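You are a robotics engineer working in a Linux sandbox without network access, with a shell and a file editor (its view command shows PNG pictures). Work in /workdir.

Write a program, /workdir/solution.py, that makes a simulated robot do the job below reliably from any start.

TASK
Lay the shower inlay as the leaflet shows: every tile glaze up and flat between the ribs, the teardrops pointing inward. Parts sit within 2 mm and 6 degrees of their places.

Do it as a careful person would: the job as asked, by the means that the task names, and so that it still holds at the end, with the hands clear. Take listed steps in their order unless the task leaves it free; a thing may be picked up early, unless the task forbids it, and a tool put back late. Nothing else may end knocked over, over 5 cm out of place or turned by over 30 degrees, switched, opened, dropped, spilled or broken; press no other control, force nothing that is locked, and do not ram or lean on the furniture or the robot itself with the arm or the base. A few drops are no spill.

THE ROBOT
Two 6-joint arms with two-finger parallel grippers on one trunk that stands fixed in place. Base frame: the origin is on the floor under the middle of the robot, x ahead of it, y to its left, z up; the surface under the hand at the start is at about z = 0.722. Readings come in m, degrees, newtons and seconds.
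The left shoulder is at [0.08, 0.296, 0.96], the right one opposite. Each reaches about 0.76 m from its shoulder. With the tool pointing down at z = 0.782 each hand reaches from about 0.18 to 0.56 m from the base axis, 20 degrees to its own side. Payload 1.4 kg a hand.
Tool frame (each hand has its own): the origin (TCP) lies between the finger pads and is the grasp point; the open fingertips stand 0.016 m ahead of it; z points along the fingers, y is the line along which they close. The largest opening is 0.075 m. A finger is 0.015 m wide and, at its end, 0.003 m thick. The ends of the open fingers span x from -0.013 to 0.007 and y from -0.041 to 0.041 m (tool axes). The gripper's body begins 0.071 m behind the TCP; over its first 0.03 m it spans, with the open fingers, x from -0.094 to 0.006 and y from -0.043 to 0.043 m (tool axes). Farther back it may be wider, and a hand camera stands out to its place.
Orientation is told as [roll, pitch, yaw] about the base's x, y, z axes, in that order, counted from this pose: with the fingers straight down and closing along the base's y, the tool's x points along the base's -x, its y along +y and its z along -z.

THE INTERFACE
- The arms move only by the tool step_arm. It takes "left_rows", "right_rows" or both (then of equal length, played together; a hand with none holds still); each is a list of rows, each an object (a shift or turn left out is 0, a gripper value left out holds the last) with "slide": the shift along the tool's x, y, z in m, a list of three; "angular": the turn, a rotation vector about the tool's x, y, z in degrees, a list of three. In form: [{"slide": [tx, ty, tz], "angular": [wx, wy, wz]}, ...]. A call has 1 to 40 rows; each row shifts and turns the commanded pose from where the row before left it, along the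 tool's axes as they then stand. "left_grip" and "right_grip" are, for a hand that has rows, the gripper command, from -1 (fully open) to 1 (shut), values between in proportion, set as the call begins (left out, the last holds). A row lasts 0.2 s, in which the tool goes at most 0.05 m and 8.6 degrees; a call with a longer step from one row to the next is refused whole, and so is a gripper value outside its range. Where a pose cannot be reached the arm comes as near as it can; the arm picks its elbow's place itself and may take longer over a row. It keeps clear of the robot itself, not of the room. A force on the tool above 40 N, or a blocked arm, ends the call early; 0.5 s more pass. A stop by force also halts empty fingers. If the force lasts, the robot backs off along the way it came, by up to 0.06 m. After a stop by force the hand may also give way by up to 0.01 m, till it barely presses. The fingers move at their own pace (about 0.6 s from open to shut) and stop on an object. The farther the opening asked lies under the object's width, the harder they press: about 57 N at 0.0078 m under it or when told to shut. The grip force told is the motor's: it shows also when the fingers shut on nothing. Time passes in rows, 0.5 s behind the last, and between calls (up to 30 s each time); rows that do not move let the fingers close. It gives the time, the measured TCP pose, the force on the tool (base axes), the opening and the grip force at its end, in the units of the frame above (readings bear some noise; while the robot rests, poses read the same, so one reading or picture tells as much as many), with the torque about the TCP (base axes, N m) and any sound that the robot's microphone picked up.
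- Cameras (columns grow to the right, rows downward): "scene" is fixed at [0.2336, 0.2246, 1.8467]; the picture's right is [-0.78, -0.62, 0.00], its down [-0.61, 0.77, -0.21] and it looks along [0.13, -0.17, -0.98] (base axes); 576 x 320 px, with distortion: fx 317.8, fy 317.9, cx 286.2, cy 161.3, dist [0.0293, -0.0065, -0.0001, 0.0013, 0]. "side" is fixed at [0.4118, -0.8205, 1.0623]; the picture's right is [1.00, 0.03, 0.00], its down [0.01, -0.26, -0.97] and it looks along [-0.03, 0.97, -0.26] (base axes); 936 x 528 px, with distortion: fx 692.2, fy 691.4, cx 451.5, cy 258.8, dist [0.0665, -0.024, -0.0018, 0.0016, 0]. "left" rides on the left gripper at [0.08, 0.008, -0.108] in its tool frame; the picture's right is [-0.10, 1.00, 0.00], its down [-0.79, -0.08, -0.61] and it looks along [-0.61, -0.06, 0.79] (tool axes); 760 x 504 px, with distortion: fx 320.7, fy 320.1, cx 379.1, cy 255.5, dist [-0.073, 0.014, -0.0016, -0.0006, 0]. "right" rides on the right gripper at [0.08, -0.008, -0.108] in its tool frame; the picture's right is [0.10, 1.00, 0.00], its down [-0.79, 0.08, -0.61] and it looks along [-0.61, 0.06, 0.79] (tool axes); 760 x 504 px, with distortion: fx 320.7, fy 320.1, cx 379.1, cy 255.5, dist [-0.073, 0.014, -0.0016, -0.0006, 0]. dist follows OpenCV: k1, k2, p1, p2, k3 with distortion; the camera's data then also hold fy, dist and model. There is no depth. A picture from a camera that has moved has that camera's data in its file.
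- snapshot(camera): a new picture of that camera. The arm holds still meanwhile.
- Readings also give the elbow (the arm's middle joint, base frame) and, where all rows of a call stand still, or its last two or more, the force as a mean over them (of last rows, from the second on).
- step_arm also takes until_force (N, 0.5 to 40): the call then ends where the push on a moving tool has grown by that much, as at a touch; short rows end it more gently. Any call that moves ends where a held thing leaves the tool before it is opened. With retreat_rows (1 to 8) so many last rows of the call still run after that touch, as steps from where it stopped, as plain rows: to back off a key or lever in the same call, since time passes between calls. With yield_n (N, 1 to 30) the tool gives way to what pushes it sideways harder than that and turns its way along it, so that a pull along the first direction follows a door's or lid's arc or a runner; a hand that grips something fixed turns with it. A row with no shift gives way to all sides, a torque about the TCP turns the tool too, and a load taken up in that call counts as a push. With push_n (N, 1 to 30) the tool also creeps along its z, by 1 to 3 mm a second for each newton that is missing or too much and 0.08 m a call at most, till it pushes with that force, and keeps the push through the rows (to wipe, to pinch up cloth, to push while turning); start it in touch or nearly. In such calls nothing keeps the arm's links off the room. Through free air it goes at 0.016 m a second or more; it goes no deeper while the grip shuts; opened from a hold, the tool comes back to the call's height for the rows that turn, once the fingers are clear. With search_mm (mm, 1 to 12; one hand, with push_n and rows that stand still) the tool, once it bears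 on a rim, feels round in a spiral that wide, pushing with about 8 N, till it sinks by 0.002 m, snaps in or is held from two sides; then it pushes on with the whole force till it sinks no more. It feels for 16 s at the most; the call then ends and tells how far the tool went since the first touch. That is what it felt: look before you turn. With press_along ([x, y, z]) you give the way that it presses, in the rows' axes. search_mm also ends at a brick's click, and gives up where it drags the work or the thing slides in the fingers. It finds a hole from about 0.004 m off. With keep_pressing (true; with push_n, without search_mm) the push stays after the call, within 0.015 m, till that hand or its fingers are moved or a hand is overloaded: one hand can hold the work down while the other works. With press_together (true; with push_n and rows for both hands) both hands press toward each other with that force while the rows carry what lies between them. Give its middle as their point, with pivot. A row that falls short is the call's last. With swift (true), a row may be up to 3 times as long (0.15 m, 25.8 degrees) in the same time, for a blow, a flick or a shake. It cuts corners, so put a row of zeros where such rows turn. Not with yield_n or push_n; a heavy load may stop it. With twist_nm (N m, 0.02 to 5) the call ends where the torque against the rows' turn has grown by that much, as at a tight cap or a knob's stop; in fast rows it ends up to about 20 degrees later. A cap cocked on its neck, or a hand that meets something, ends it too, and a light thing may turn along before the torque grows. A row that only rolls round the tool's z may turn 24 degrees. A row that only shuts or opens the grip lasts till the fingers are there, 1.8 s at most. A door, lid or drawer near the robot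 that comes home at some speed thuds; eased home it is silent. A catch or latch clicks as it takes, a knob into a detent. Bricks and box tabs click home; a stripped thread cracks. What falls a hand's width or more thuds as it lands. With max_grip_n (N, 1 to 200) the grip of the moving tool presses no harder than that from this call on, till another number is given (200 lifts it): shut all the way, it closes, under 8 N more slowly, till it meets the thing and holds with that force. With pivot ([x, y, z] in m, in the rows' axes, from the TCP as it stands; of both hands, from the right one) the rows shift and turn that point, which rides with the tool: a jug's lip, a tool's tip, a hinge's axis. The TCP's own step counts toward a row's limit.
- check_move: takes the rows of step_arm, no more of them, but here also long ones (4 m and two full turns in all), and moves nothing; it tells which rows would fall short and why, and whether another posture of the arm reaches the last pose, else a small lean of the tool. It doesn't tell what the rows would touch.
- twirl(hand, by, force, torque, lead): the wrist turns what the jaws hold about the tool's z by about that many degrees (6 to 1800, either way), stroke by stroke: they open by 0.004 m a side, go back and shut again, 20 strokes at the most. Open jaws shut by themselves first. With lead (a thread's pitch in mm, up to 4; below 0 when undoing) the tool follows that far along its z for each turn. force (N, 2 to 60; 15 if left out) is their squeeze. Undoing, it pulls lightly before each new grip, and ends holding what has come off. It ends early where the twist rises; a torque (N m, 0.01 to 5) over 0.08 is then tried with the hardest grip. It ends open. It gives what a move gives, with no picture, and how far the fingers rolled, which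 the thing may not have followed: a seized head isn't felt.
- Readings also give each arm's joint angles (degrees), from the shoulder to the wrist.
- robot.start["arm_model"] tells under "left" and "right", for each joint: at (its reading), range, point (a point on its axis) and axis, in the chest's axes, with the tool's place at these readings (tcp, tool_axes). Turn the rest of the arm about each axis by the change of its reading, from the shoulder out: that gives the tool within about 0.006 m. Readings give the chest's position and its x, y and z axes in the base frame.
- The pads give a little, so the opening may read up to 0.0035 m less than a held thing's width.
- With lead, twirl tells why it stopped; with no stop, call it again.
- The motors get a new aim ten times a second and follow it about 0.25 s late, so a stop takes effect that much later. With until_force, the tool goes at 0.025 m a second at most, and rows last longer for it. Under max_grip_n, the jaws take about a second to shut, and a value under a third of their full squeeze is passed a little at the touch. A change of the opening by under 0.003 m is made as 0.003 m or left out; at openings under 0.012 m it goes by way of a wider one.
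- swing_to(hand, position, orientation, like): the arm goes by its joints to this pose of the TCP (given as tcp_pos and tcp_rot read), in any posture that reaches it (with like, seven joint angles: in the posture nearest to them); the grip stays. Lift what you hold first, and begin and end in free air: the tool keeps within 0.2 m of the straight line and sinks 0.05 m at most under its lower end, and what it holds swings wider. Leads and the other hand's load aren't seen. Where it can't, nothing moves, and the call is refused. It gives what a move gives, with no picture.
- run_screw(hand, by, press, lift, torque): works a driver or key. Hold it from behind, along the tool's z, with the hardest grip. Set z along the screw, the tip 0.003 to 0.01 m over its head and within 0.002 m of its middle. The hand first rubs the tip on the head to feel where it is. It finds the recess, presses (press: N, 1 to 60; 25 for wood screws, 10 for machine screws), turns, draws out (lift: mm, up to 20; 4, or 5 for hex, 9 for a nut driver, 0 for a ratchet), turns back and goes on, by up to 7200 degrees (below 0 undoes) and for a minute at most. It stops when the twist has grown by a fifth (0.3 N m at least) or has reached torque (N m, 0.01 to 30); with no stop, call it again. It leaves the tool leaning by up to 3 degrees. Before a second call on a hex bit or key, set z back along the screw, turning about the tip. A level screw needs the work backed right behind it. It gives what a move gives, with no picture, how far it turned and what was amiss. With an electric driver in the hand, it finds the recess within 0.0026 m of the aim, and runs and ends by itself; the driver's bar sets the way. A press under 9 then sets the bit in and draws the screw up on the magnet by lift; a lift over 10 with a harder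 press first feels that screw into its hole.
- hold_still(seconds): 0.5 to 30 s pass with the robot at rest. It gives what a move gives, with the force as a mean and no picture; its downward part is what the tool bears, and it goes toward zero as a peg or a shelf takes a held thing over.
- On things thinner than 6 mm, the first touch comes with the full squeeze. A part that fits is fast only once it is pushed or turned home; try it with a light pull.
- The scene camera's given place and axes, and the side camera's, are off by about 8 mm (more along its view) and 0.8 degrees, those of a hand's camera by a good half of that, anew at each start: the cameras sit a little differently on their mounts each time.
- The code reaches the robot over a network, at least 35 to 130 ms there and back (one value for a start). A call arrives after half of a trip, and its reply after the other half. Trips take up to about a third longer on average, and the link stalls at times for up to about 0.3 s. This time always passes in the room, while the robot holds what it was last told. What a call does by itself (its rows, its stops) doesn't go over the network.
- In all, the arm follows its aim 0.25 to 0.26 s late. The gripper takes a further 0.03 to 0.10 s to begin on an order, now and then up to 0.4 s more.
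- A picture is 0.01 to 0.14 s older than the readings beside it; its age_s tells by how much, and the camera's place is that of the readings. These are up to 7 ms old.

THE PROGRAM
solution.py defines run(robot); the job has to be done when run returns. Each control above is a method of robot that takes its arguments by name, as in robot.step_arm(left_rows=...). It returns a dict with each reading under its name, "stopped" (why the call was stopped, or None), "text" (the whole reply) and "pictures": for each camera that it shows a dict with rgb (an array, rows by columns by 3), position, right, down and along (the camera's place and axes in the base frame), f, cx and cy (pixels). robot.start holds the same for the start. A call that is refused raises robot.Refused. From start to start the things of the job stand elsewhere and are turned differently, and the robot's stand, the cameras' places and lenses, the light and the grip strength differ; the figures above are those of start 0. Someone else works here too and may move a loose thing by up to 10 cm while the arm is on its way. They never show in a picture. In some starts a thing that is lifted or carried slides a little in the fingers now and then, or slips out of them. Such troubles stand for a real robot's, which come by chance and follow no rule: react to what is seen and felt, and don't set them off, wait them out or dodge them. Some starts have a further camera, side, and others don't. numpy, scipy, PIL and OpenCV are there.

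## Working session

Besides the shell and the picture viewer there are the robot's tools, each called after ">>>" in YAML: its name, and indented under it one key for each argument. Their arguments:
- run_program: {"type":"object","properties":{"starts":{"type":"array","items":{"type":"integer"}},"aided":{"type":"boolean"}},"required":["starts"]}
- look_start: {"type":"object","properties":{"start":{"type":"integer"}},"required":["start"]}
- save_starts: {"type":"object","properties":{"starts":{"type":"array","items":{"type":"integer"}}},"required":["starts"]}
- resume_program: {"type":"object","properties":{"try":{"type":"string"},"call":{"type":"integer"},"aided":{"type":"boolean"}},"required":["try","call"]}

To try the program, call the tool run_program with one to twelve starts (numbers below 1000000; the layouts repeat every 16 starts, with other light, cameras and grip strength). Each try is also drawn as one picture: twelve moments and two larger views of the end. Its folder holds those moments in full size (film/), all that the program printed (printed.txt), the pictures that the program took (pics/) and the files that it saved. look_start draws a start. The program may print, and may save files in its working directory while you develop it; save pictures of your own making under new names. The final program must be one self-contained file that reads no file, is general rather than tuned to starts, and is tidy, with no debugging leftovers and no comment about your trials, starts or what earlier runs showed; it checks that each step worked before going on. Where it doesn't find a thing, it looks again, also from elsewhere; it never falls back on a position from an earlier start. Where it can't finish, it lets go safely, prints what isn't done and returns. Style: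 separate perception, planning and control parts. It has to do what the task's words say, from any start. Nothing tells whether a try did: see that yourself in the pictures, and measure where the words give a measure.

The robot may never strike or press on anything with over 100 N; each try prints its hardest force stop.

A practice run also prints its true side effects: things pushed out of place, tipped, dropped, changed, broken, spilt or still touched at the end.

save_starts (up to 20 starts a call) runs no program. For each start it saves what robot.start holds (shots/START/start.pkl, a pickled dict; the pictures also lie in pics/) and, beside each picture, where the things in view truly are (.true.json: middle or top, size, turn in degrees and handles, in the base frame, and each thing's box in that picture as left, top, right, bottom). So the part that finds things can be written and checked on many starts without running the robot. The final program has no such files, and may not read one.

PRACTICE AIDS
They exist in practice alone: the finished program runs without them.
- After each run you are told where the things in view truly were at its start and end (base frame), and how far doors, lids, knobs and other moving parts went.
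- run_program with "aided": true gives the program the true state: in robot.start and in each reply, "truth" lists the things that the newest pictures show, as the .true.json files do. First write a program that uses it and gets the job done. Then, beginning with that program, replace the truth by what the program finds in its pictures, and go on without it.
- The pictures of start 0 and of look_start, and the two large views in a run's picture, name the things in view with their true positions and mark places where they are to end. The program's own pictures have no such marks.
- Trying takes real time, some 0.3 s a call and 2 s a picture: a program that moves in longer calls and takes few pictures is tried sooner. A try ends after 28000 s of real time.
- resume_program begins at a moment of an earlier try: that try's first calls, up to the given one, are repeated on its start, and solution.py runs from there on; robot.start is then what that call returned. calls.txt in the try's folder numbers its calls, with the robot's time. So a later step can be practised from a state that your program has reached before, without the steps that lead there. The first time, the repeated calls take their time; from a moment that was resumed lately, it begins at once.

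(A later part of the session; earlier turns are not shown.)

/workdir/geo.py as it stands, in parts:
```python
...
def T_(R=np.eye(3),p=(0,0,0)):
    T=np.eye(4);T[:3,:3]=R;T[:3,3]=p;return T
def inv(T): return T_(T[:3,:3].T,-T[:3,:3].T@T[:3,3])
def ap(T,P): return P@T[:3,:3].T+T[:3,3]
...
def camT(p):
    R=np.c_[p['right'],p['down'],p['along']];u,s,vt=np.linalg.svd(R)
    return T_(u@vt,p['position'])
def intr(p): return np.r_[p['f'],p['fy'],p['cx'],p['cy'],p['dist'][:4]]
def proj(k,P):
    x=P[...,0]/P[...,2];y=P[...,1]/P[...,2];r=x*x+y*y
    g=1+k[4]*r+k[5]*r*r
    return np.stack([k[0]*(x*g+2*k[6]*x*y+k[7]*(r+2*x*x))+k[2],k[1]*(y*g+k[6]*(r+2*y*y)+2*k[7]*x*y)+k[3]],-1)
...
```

View /workdir/tmp/a.png

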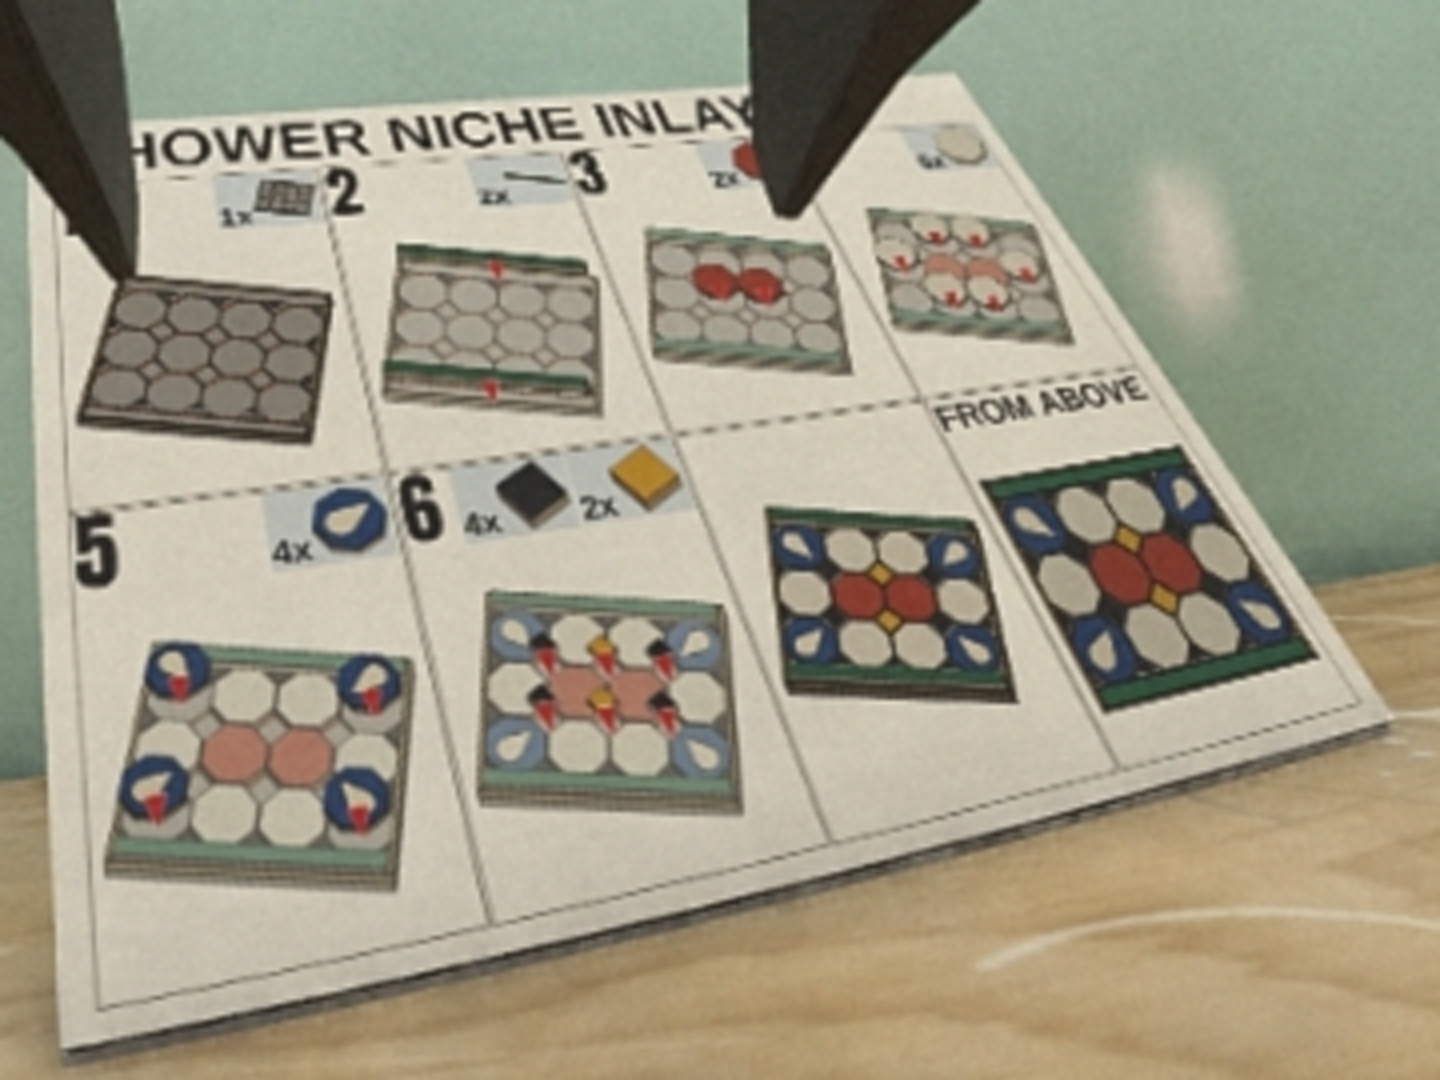

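View /workdir/tmp/b.png

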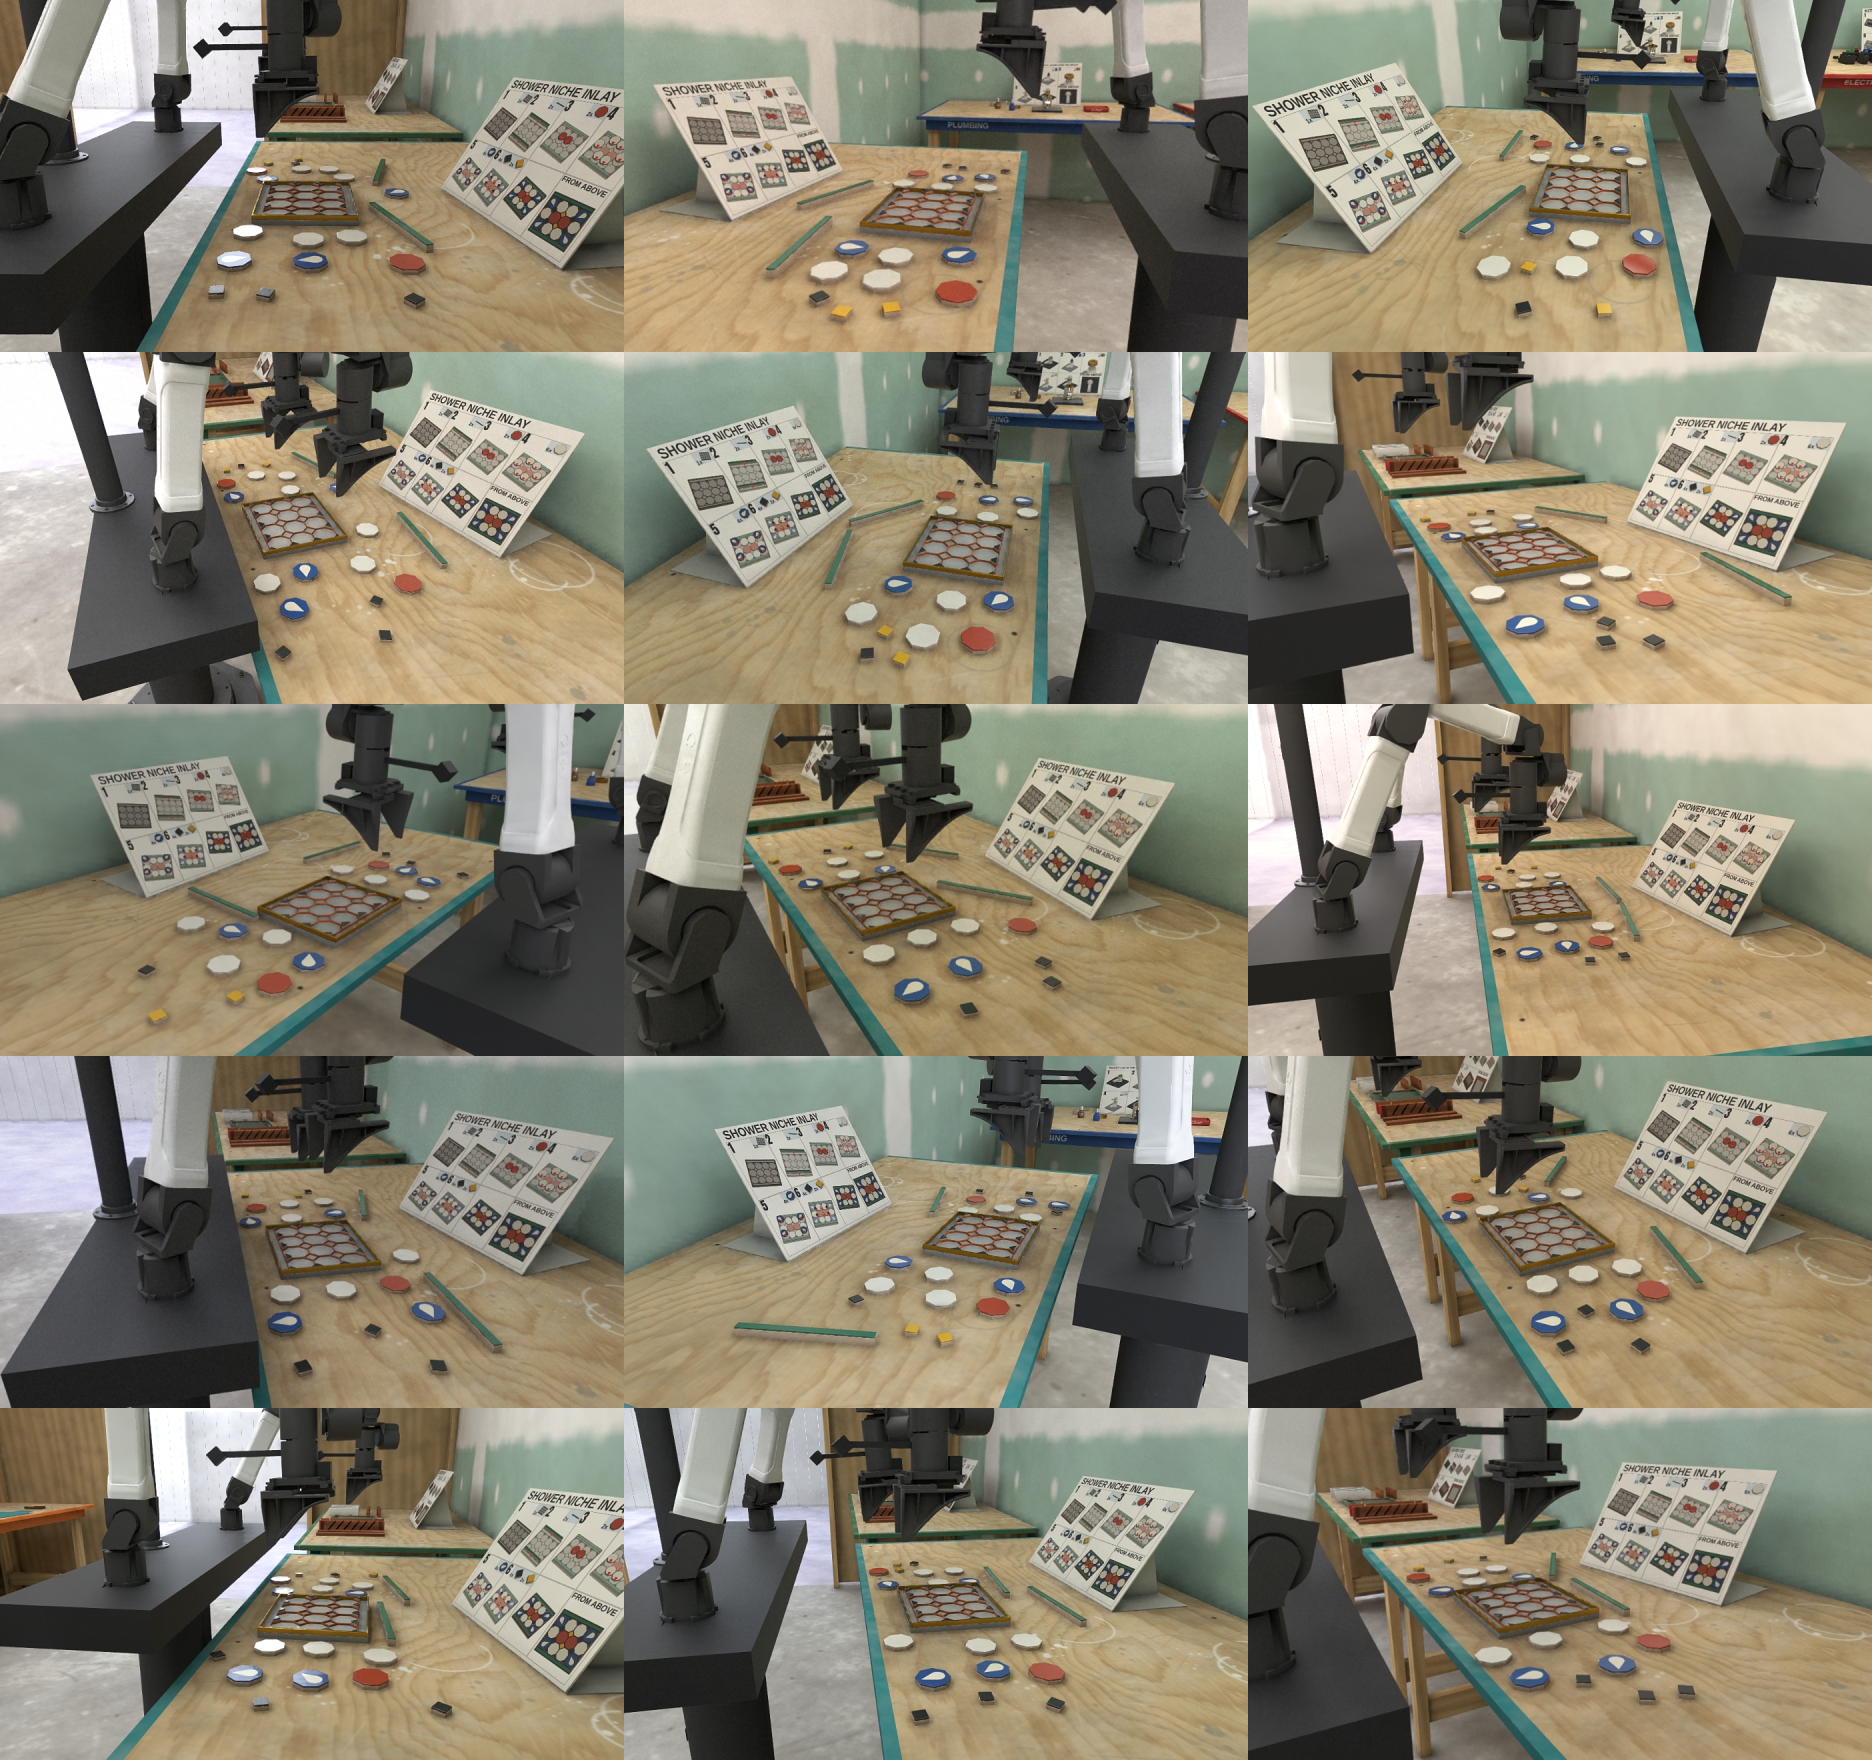

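```bash
cd /workdir; python3 -c "
from geo import *
log=pickle.load(open('runs/005_start0/log.pkl','rb'))
ims=[l[1]['pictures']['left']['rgb'][...,::-1].copy() for l in log]
log2=pickle.load(open('runs/004_start0/log.pkl','rb'))
ims2=[l[1]['pictures']['left']['rgb'][...,::-1].copy() for l in log2]
g=lambda im:(255*(im/255.)**0.8).astype(np.uint8)
def z(im,x,y): return cv2.resize(g(im[y:y+80,x:x+80]),None,fx=7,fy=7,interpolation=cv2.INTER_CUBIC)
cv2.imwrite('tmp/a.png',np.vstack([np.hstack([z(ims[2],640,105),z(ims[3],325,160),z(ims[3],0,80)]),np.hstack([z(ims[2],190,195),z(ims2[8],570,215),z(ims[7],190,60)])]))
print(ims[7][185:198,205,::-1]); print(ims[2][245:256,342,::-1])
"
```

```text
[[192 189 169]
 [137 128 108]
 [115 101  74]
 [125 105  76]
 [129 108  79]
 [130 108  80]
 [132 113  82]
 [138 117  85]
 [142 120  86]
 [145 123  88]
 [146 124  89]
 [149 127  92]
 [150 129  93]]
[[ 31  57  92]
 [ 33  58  93]
 [ 32  54  86]
 [ 45  58  81]
 [ 90  91  95]
 [104  96  84]
 [110  95  74]
 [113  95  70]
 [112  93  67]
 [112  93  67]
 [114  94  68]]
```

View /workdir/tmp/a.png

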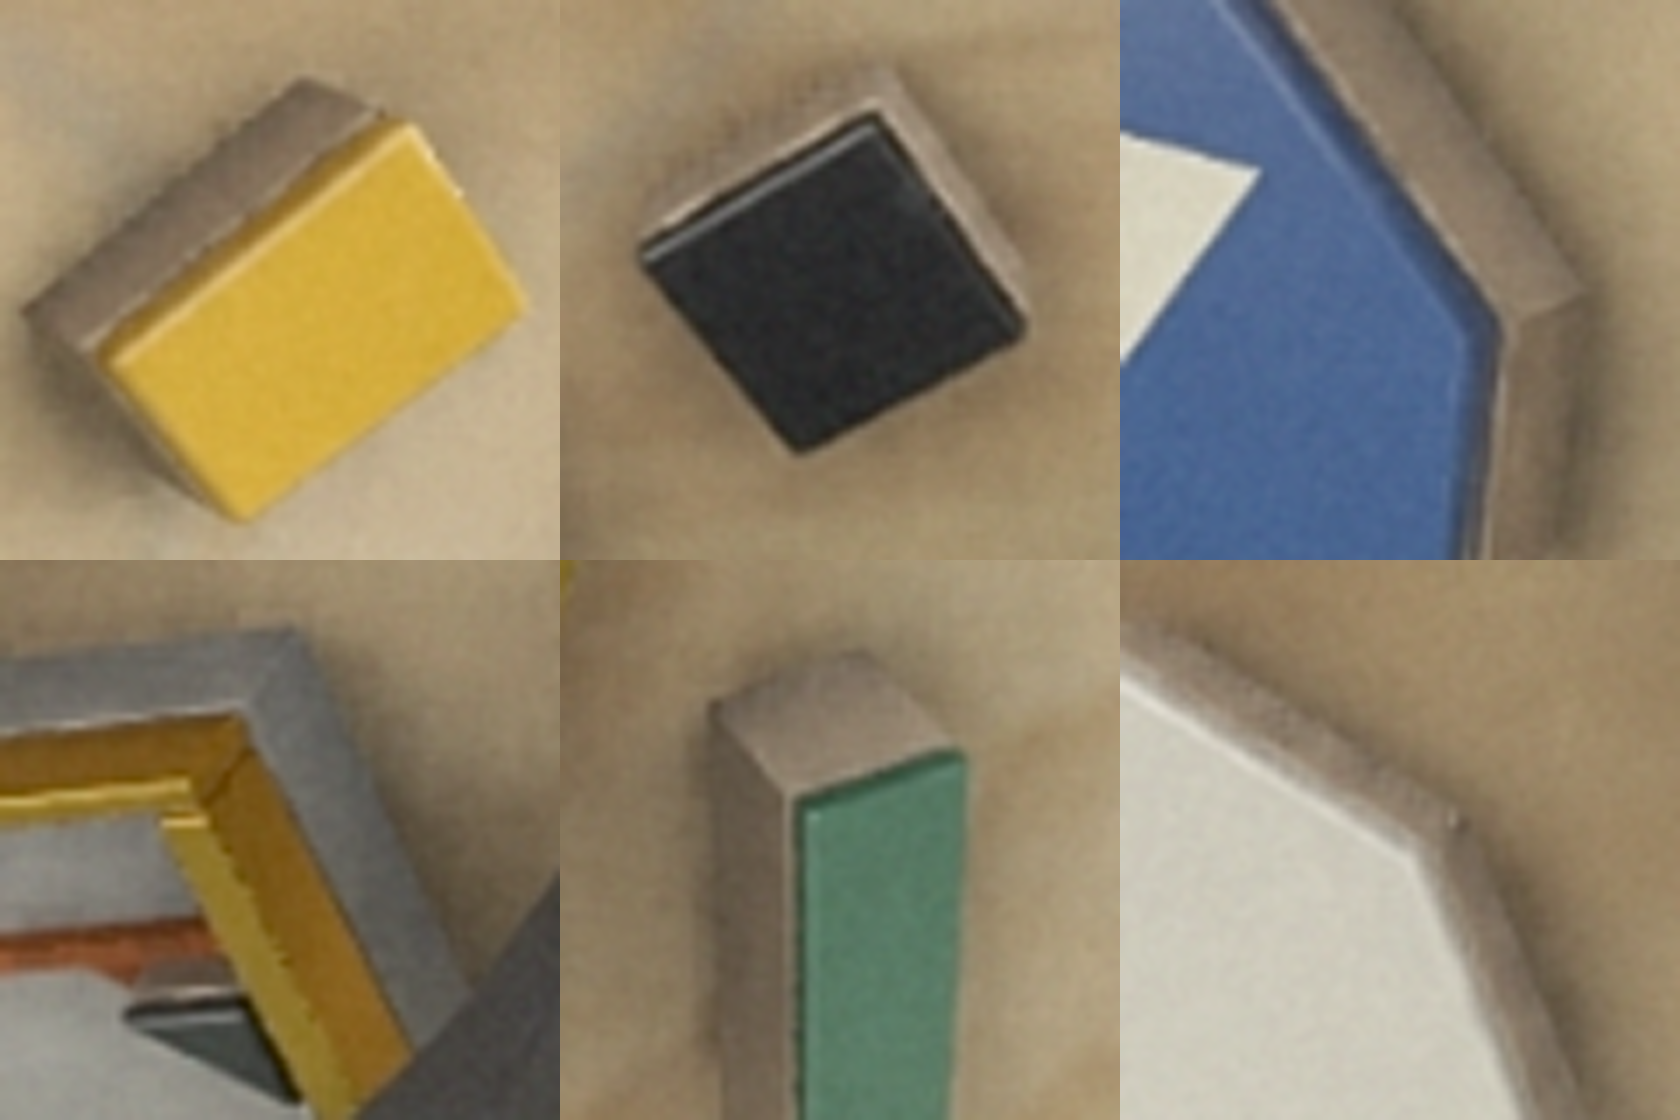

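```bash
cd /workdir; cat > fitlib.py <<'EOF'
from geo import *
from scipy.spatial import ConvexHull
COL={'wood':(165,140,100),'board':(150,150,145),'rib':(165,80,40),'brass':(140,110,30),'biscuit':(135,115,95),'white':(205,203,190),'red':(170,62,48),'blue':(42,72,125),'green':(60,110,80),'black':(35,35,35),'yellow':(205,160,45),'finger':(55,55,55)}
MAT=list(COL)
def feat(rgb):
    lab=cv2.cvtColor(np.asarray(rgb,np.float32)/255,cv2.COLOR_RGB2Lab); lab[...,0]*=0.7; return lab
LAB=feat(np.array([list(COL.values())]))[0]
class Solid:
    def __init__(s,V,mat,track=True,topo=None):
        s.V=np.asarray(V,float); s.mat=MAT.index(mat); s.track=track
        h=ConvexHull(s.V); eq=h.equations
        same=np.abs(eq[:,None]-eq[None]).max(-1)<1e-6; first=same.argmax(1); u,face=np.unique(first,return_inverse=True)
        s.planes=eq[u]; E={}
        for i,tri in enumerate(h.simplices):
            for k in range(3):
                j=h.neighbors[i,k]
                if face[i]<face[j]: E[tuple(sorted(np.delete(tri,k)))]=(face[i],face[j])
        s.edges=np.array([a+b for a,b in E.items()])
def prism(poly,z0,z1,top=None):
    poly=np.asarray(poly,float); top=poly if top is None else top
    return np.r_[np.c_[poly,np.full(len(poly),z0)],np.c_[top,np.full(len(poly),z1)]]
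def box(x0,x1,y0,y1): return np.array([[x0,y0],[x1,y0],[x1,y1],[x0,y1]])
def ngon(n,a):
    t=(np.arange(n)+.5)*2*np.pi/n; return np.c_[np.cos(t),np.sin(t)]*a/2/np.cos(np.pi/n)
def rib(a,b,g):
    a=np.array(a);b=np.array(b);d=(b-a)/np.linalg.norm(b-a);n=np.array([-d[1],d[0]])
    return [[*(e+n*o),z] for e in(a,b) for o,z in((-g['rw']/2,0),(g['rw']/2,0),(-g['rw']/2,g['rh']),(g['rw']/2,g['rh']),(0,g['rr']))]
def tile(kind,g,at=(0,0,0)):
    def out(i):
        if kind=='green': return box(-g['sw']/2+i,g['sw']/2-i,-g['sl']/2+i,g['sl']/2-i)
        return ngon(4,g['dot']-2*i) if kind in('black','yellow') else ngon(8,g['oct']-2*i)
    return [Solid(prism(out(0),0,0.01-g['ct'])+at,'biscuit',False),Solid(prism(out(g['ci']),0.01-g['ct'],0.01)+at,kind)]
def tray(g):
    p=g['p'];S=[];seen=set();o=ngon(8,p)
    for i in(-1,0,1):
        for j in(-1.5,-.5,.5,1.5):
            for k in range(8):
                a=o[k]+[i*p,j*p];b=o[(k+1)%8]+[i*p,j*p];m=(a+b)/2/p;key=tuple(np.round(m,2)+0.)
                if key in seen or abs(m[0])>1.49 or abs(m[1])>1.99: continue
                seen.add(key);S.append(Solid(rib(a,b,g),'rib'))
    for sg in(-1,1):
        S.append(Solid(rib((sg*g['lr'],-2*p),(sg*g['lr'],2*p),g),'rib'))
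        S.append(Solid(prism(box(sg*g['fu'],sg*(g['fu']+g['fw']),-g['fv']-g['fw'],g['fv']+g['fw']),0,g['fh']),'brass'))
        S.append(Solid(prism(box(-g['fu'],g['fu'],sg*g['fv'],sg*(g['fv']+g['fw'])),0,g['fh']),'brass'))
    S.append(Solid(prism(box(-g['bu'],g['bu'],-g['bv'],g['bv']),-g['bh'],0),'board'))
    e=g['te'];r=g['tr']
    tris=[[(0,-(r-e)),(0,r-e),(r-e,0)]]
    T=[]
    for su in(-1,1):
        for j in(-1,0,1): T.append([(su*(1.5*p-e),j*p-(r-e)),(su*(1.5*p-e),j*p+r-e),(su*(1.5*p-r),j*p)])
        for i in(-.5,.5): T.append([(i*p-(r-e),su*(2*p-e)),(i*p+r-e,su*(2*p-e)),(i*p,su*(2*p-r))])
        for sv in(-1,1): T.append([(su*(1.5*p-e),sv*(2*p-e)),(su*(1.5*p-e),sv*(2*p-r+e)),(su*(1.5*p-r+e),sv*(2*p-e))])
    for t in T:
        S.append(Solid(prism(t,0,g['th']-g['ct']),'biscuit',False)); S.append(Solid(prism(t,g['th']-g['ct'],g['th']),'black',g.get('tt',False)))
    return S
G=dict(p=.057,rw=.0018,rh=.002,rr=.004,lr=.0855,fu=.1,fv=.114,fw=.003,fh=.011,bu=.104,bv=.118,bh=.01,te=.0015,tr=.0145,th=.01,ct=.0018,ci=.0004,oct=.054,dot=.0206,sw=.012,sl=.225)
class View:
    def __init__(s,p):
        s.k=intr(p); s.rgb=p['rgb']; s.T=camT(p); s.lab=cv2.GaussianBlur(feat(s.rgb),(0,0),0.6); s.h,s.w=s.rgb.shape[:2]
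        s.block=np.zeros((s.h,s.w),np.uint8)
def cast(items,D):
    """items: (solid,T cam<-body); D: (N,2) pinhole coords"""
    depth=np.full(len(D),np.inf); who=np.full(len(D),-1); D3=np.c_[D,np.ones(len(D))]
    for i,(s,T) in enumerate(items):
        V=ap(T,s.V)
        if V[:,2].max()<0.01: continue
        if V[:,2].min()>0.005:
            q=V[:,:2]/V[:,2:];lo=q.min(0);hi=q.max(0)
            idx=np.flatnonzero((D[:,0]>=lo[0])&(D[:,0]<=hi[0])&(D[:,1]>=lo[1])&(D[:,1]<=hi[1]))
        else: idx=np.arange(len(D))
        if not len(idx): continue
        N=s.planes[:,:3]@T[:3,:3].T; c=s.planes[:,3]-N@T[:3,3]
        den=D3[idx]@N.T; t=-c/np.where(np.abs(den)<1e-12,1e-12,den)
        tin=np.where(den<0,t,0).max(1); tout=np.where(den>=0,t,np.inf).min(1)
        ok=(tin<tout)&(tin<depth[idx]); depth[idx[ok]]=tin[ok]; who[idx[ok]]=i
    return depth,who
def samples(v,items,use=None,spacing=3.):
    f=v.k[0];rec=[]
    for i,(s,T) in enumerate(items):
        if not s.track or (use is not None and i not in use): continue
        eye=inv(T)[:3,3]; front=s.planes[:,:3]@eye+s.planes[:,3]>0
        V=ap(T,s.V)
        if V[:,2].max()<0.02: continue
        q=V[:,:2]/np.maximum(V[:,2:],0.02); cen=q.mean(0)
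        for a,b,f1,f2 in s.edges[front[s.edges[:,2]]!=front[s.edges[:,3]]]:
            d=q[b]-q[a];L=np.hypot(*d)*f
            if L<6: continue
            n=np.array([d[1],-d[0]])*f/L
            if n@(q[a]-cen)<0:n=-n
            m=int(min(L/spacing,150));t=np.linspace(2/L,1-2/L,max(m,2))
            rec.append(np.c_[np.tile([i,a,b,*n],(len(t),1)),t,V[a]+t[:,None]*(V[b]-V[a])])
    if not rec: return None
    R=np.concatenate(rec);P=R[:,6:9];R=R[(P[:,2]>0.02)&(np.hypot(P[:,0],P[:,1])<1.7*P[:,2])]
    uv=proj(v.k,R[:,6:9]);ok=(uv[:,0]>4)&(uv[:,0]<v.w-5)&(uv[:,1]>4)&(uv[:,1]<v.h-5);R=R[ok];uv=uv[ok]
    R=R[v.block[uv[:,1].astype(int),uv[:,0].astype(int)]==0]
    q=R[:,6:8]/R[:,8:9];n=R[:,3:5]/f
    _,who=cast(items,np.concatenate([q+n*o for o in(-1.8,-.3,.5,2.)]));who=who.reshape(4,-1)
    mats=np.array([s.mat for s,_ in items]+[0]);m=mats[who]
    ok=(who[1]==R[:,0])&(m[0]==m[1])&(m[2]==m[3])&(m[1]!=m[2])
    R=R[ok];m=m[:,ok]
    I=R[:,:3].astype(int)
    return dict(i=I[:,0],a=I[:,1],b=I[:,2],t=R[:,5],n=R[:,3:5],P=R[:,6:9],mi=m[1],mo=m[2])
def measure(v,S,P,reach):
    uv=proj(v.k,P); tan=np.c_[-S['n'][:,1],S['n'][:,0],np.zeros(len(P))]*1e-4
    d=proj(v.k,P+tan)-uv;d/=np.linalg.norm(d,axis=1)[:,None];n=np.c_[d[:,1],-d[:,0]]
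    t=np.arange(-reach-1.5,reach+1.51,.5)
    X=(uv[:,None]+t[None,:,None]*n[:,None]).astype(np.float32)
    prof=sum(cv2.remap(v.lab,(X+(o*d[:,None]).astype(np.float32)),None,cv2.INTER_CUBIC,borderMode=cv2.BORDER_REPLICATE) for o in(-1,0,1))/3
    u=LAB[S['mi']]-LAB[S['mo']];c=np.linalg.norm(u,axis=1);u/=c[:,None]
    y=np.einsum('ntc,nc->nt',prof,u);g=y[:,:-4]-y[:,4:];tt=t[2:-2]
    peak=(g[:,1:-1]>=g[:,:-2])&(g[:,1:-1]>=g[:,2:])
    sc=np.where(peak,g[:,1:-1]*np.exp(-.5*(tt[1:-1]/reach)**2),0);j=sc.argmax(1)+1;r=np.arange(len(j))
    a,b,cc=g[r,j-1],g[r,j],g[r,j+1];off=tt[j]+.25*(a-cc)/np.minimum(a-2*b+cc,-1e-6)
    w=np.clip((b/c-.08)/.25,0,1)*(sc.max(1)>0)
    return uv+np.clip(off,-reach-1,reach+1)[:,None]*n,n,w
def fit(v,solids,T,others=(),reaches=(8,4,2.5,2),prior=None):
    for reach in reaches:
        S=samples(v,[(s,T) for s in solids]+list(others),use=range(len(solids)))
        if S is None or len(S['i'])<8: return T,None
        B=ap(inv(T),S['P']);q,n,w=measure(v,S,S['P'],reach)
        for it in range(5):
            P=ap(T,B);c=T[:3,3];uv=proj(v.k,P);e=((q-uv)*n).sum(1)
            Jp=np.stack([((proj(v.k,P+np.eye(3)[a]*1e-6)-uv)*n).sum(1)*1e6 for a in range(3)],1)
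            J=np.c_[np.cross(P-c,Jp),Jp];W=w/(1+(e/max(.35,reach*.3*.7**it))**2)
            H=J.T@(J*W[:,None]);gv=J.T@(W*e)
            if prior is not None:
                H=H+np.diag(prior[1]); gv=gv+prior[1]*np.r_[Rot.from_matrix(prior[0][:3,:3]@T[:3,:3].T).as_rotvec(),prior[0][:3,3]-c]
            x=np.linalg.solve(H+np.eye(6)*1e-3,gv)
            T=T_(Rot.from_rotvec(x[:3]).as_matrix()@T[:3,:3],c+x[3:])
    S.update(q=q,nn=n,w=w,e=e,B=B,score=float(np.mean(w*(np.abs(e)<1))))
    return T,S
def draw(v,Ss,sc=2):
    im=cv2.resize(v.rgb[...,::-1].copy(),None,fx=sc,fy=sc,interpolation=cv2.INTER_CUBIC)
    for T,S in Ss:
        if S is None: continue
        uv=proj(v.k,ap(T,S['B']))
        for p,e,w in zip(uv,S['e'],S['w']):
            x,y=((p+.5)*sc-.5).round().astype(int)
            cv2.circle(im,(int(x),int(y)),1,(255,0,255) if w<.3 else (0,255,0) if abs(e)<.7 else (255,255,0) if e>0 else (0,0,255),-1)
    return im
EOF
cat > t1.py <<'EOF'
from fitlib import *
import time
log=pickle.load(open('runs/004_start0/log.pkl','rb'))
S=tray(G);out=[];ims=[]
Tt=T_(Rot.from_euler('z',-1.2,degrees=True).as_matrix(),[0.3985,0.138,0.731])
def blk(v):
    g=cv2.GaussianBlur(v.rgb.max(2),(0,0),1)<85
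    g=cv2.morphologyEx(g.astype(np.uint8),cv2.MORPH_OPEN,np.ones((5,5)))
    n,l=cv2.connectedComponents(g);m=(l==l[480,380]).astype(np.uint8); v.block=cv2.dilate(m,np.ones((11,11)))
for i in range(11):
    v=View(log[i][1]['pictures']['left']);blk(v)
    best=None;t=time.time()
    for dx,dy in ((0,0),(-.006,0),(.006,0),(0,.006),(0,-.006)):
        T,s=fit(v,S,inv(v.T)@T_(p=(dx,dy,0))@Tt,reaches=(14,10,8,6,4,2.5,2))
        if best is None or s['score']>best[1]['score']: best=(T,s)
        if s['score']>.6:break
    T,s=best;W=v.T@T
    print(i,round(s['score'],2),len(s['i']),W[:3,3].round(4),Rot.from_matrix(W[:3,:3]).as_rotvec(degrees=True).round(2),round(time.time()-t,2))
    out.append((v,T));ims.append(draw(v,[best]))
pickle.dump(out,open('tmp/v4.pkl','wb'))
cv2.imwrite('tmp/a.png',np.vstack([ims[6][:800],ims[3][:800]]))
EOF
OMP_NUM_THREADS=1 python3 t1.py
```

```text
0 0.89 1675 [0.4011 0.1364 0.7275] [1.6  0.86 1.17] 0.17
1 0.87 1758 [0.4015 0.1342 0.7276] [1.38 0.89 1.13] 0.17
2 0.86 1846 [0.4019 0.133  0.7276] [1.36 0.92 1.11] 0.17
3 0.61 1368 [0.4021 0.1355 0.7291] [1.03 0.44 1.23] 0.42
4 0.53 1359 [0.402  0.1365 0.7263] [2.04 1.01 1.82] 0.71
5 0.92 1811 [0.4026 0.1338 0.7277] [1.53 1.19 1.41] 0.17
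6 0.9 1595 [0.4065 0.1368 0.7269] [1.35 0.78 1.22] 0.16
7 0.81 1747 [0.3961 0.134  0.729 ] [1.64 0.99 1.07] 0.17
8 0.93 1524 [0.3937 0.1393 0.7294] [1.82 0.63 1.15] 0.16
9 0.82 1731 [0.394  0.1381 0.7329] [2.23 1.12 0.79] 0.17
10 0.88 1861 [0.3937 0.1339 0.7326] [2.13 1.1  0.51] 0.17
```

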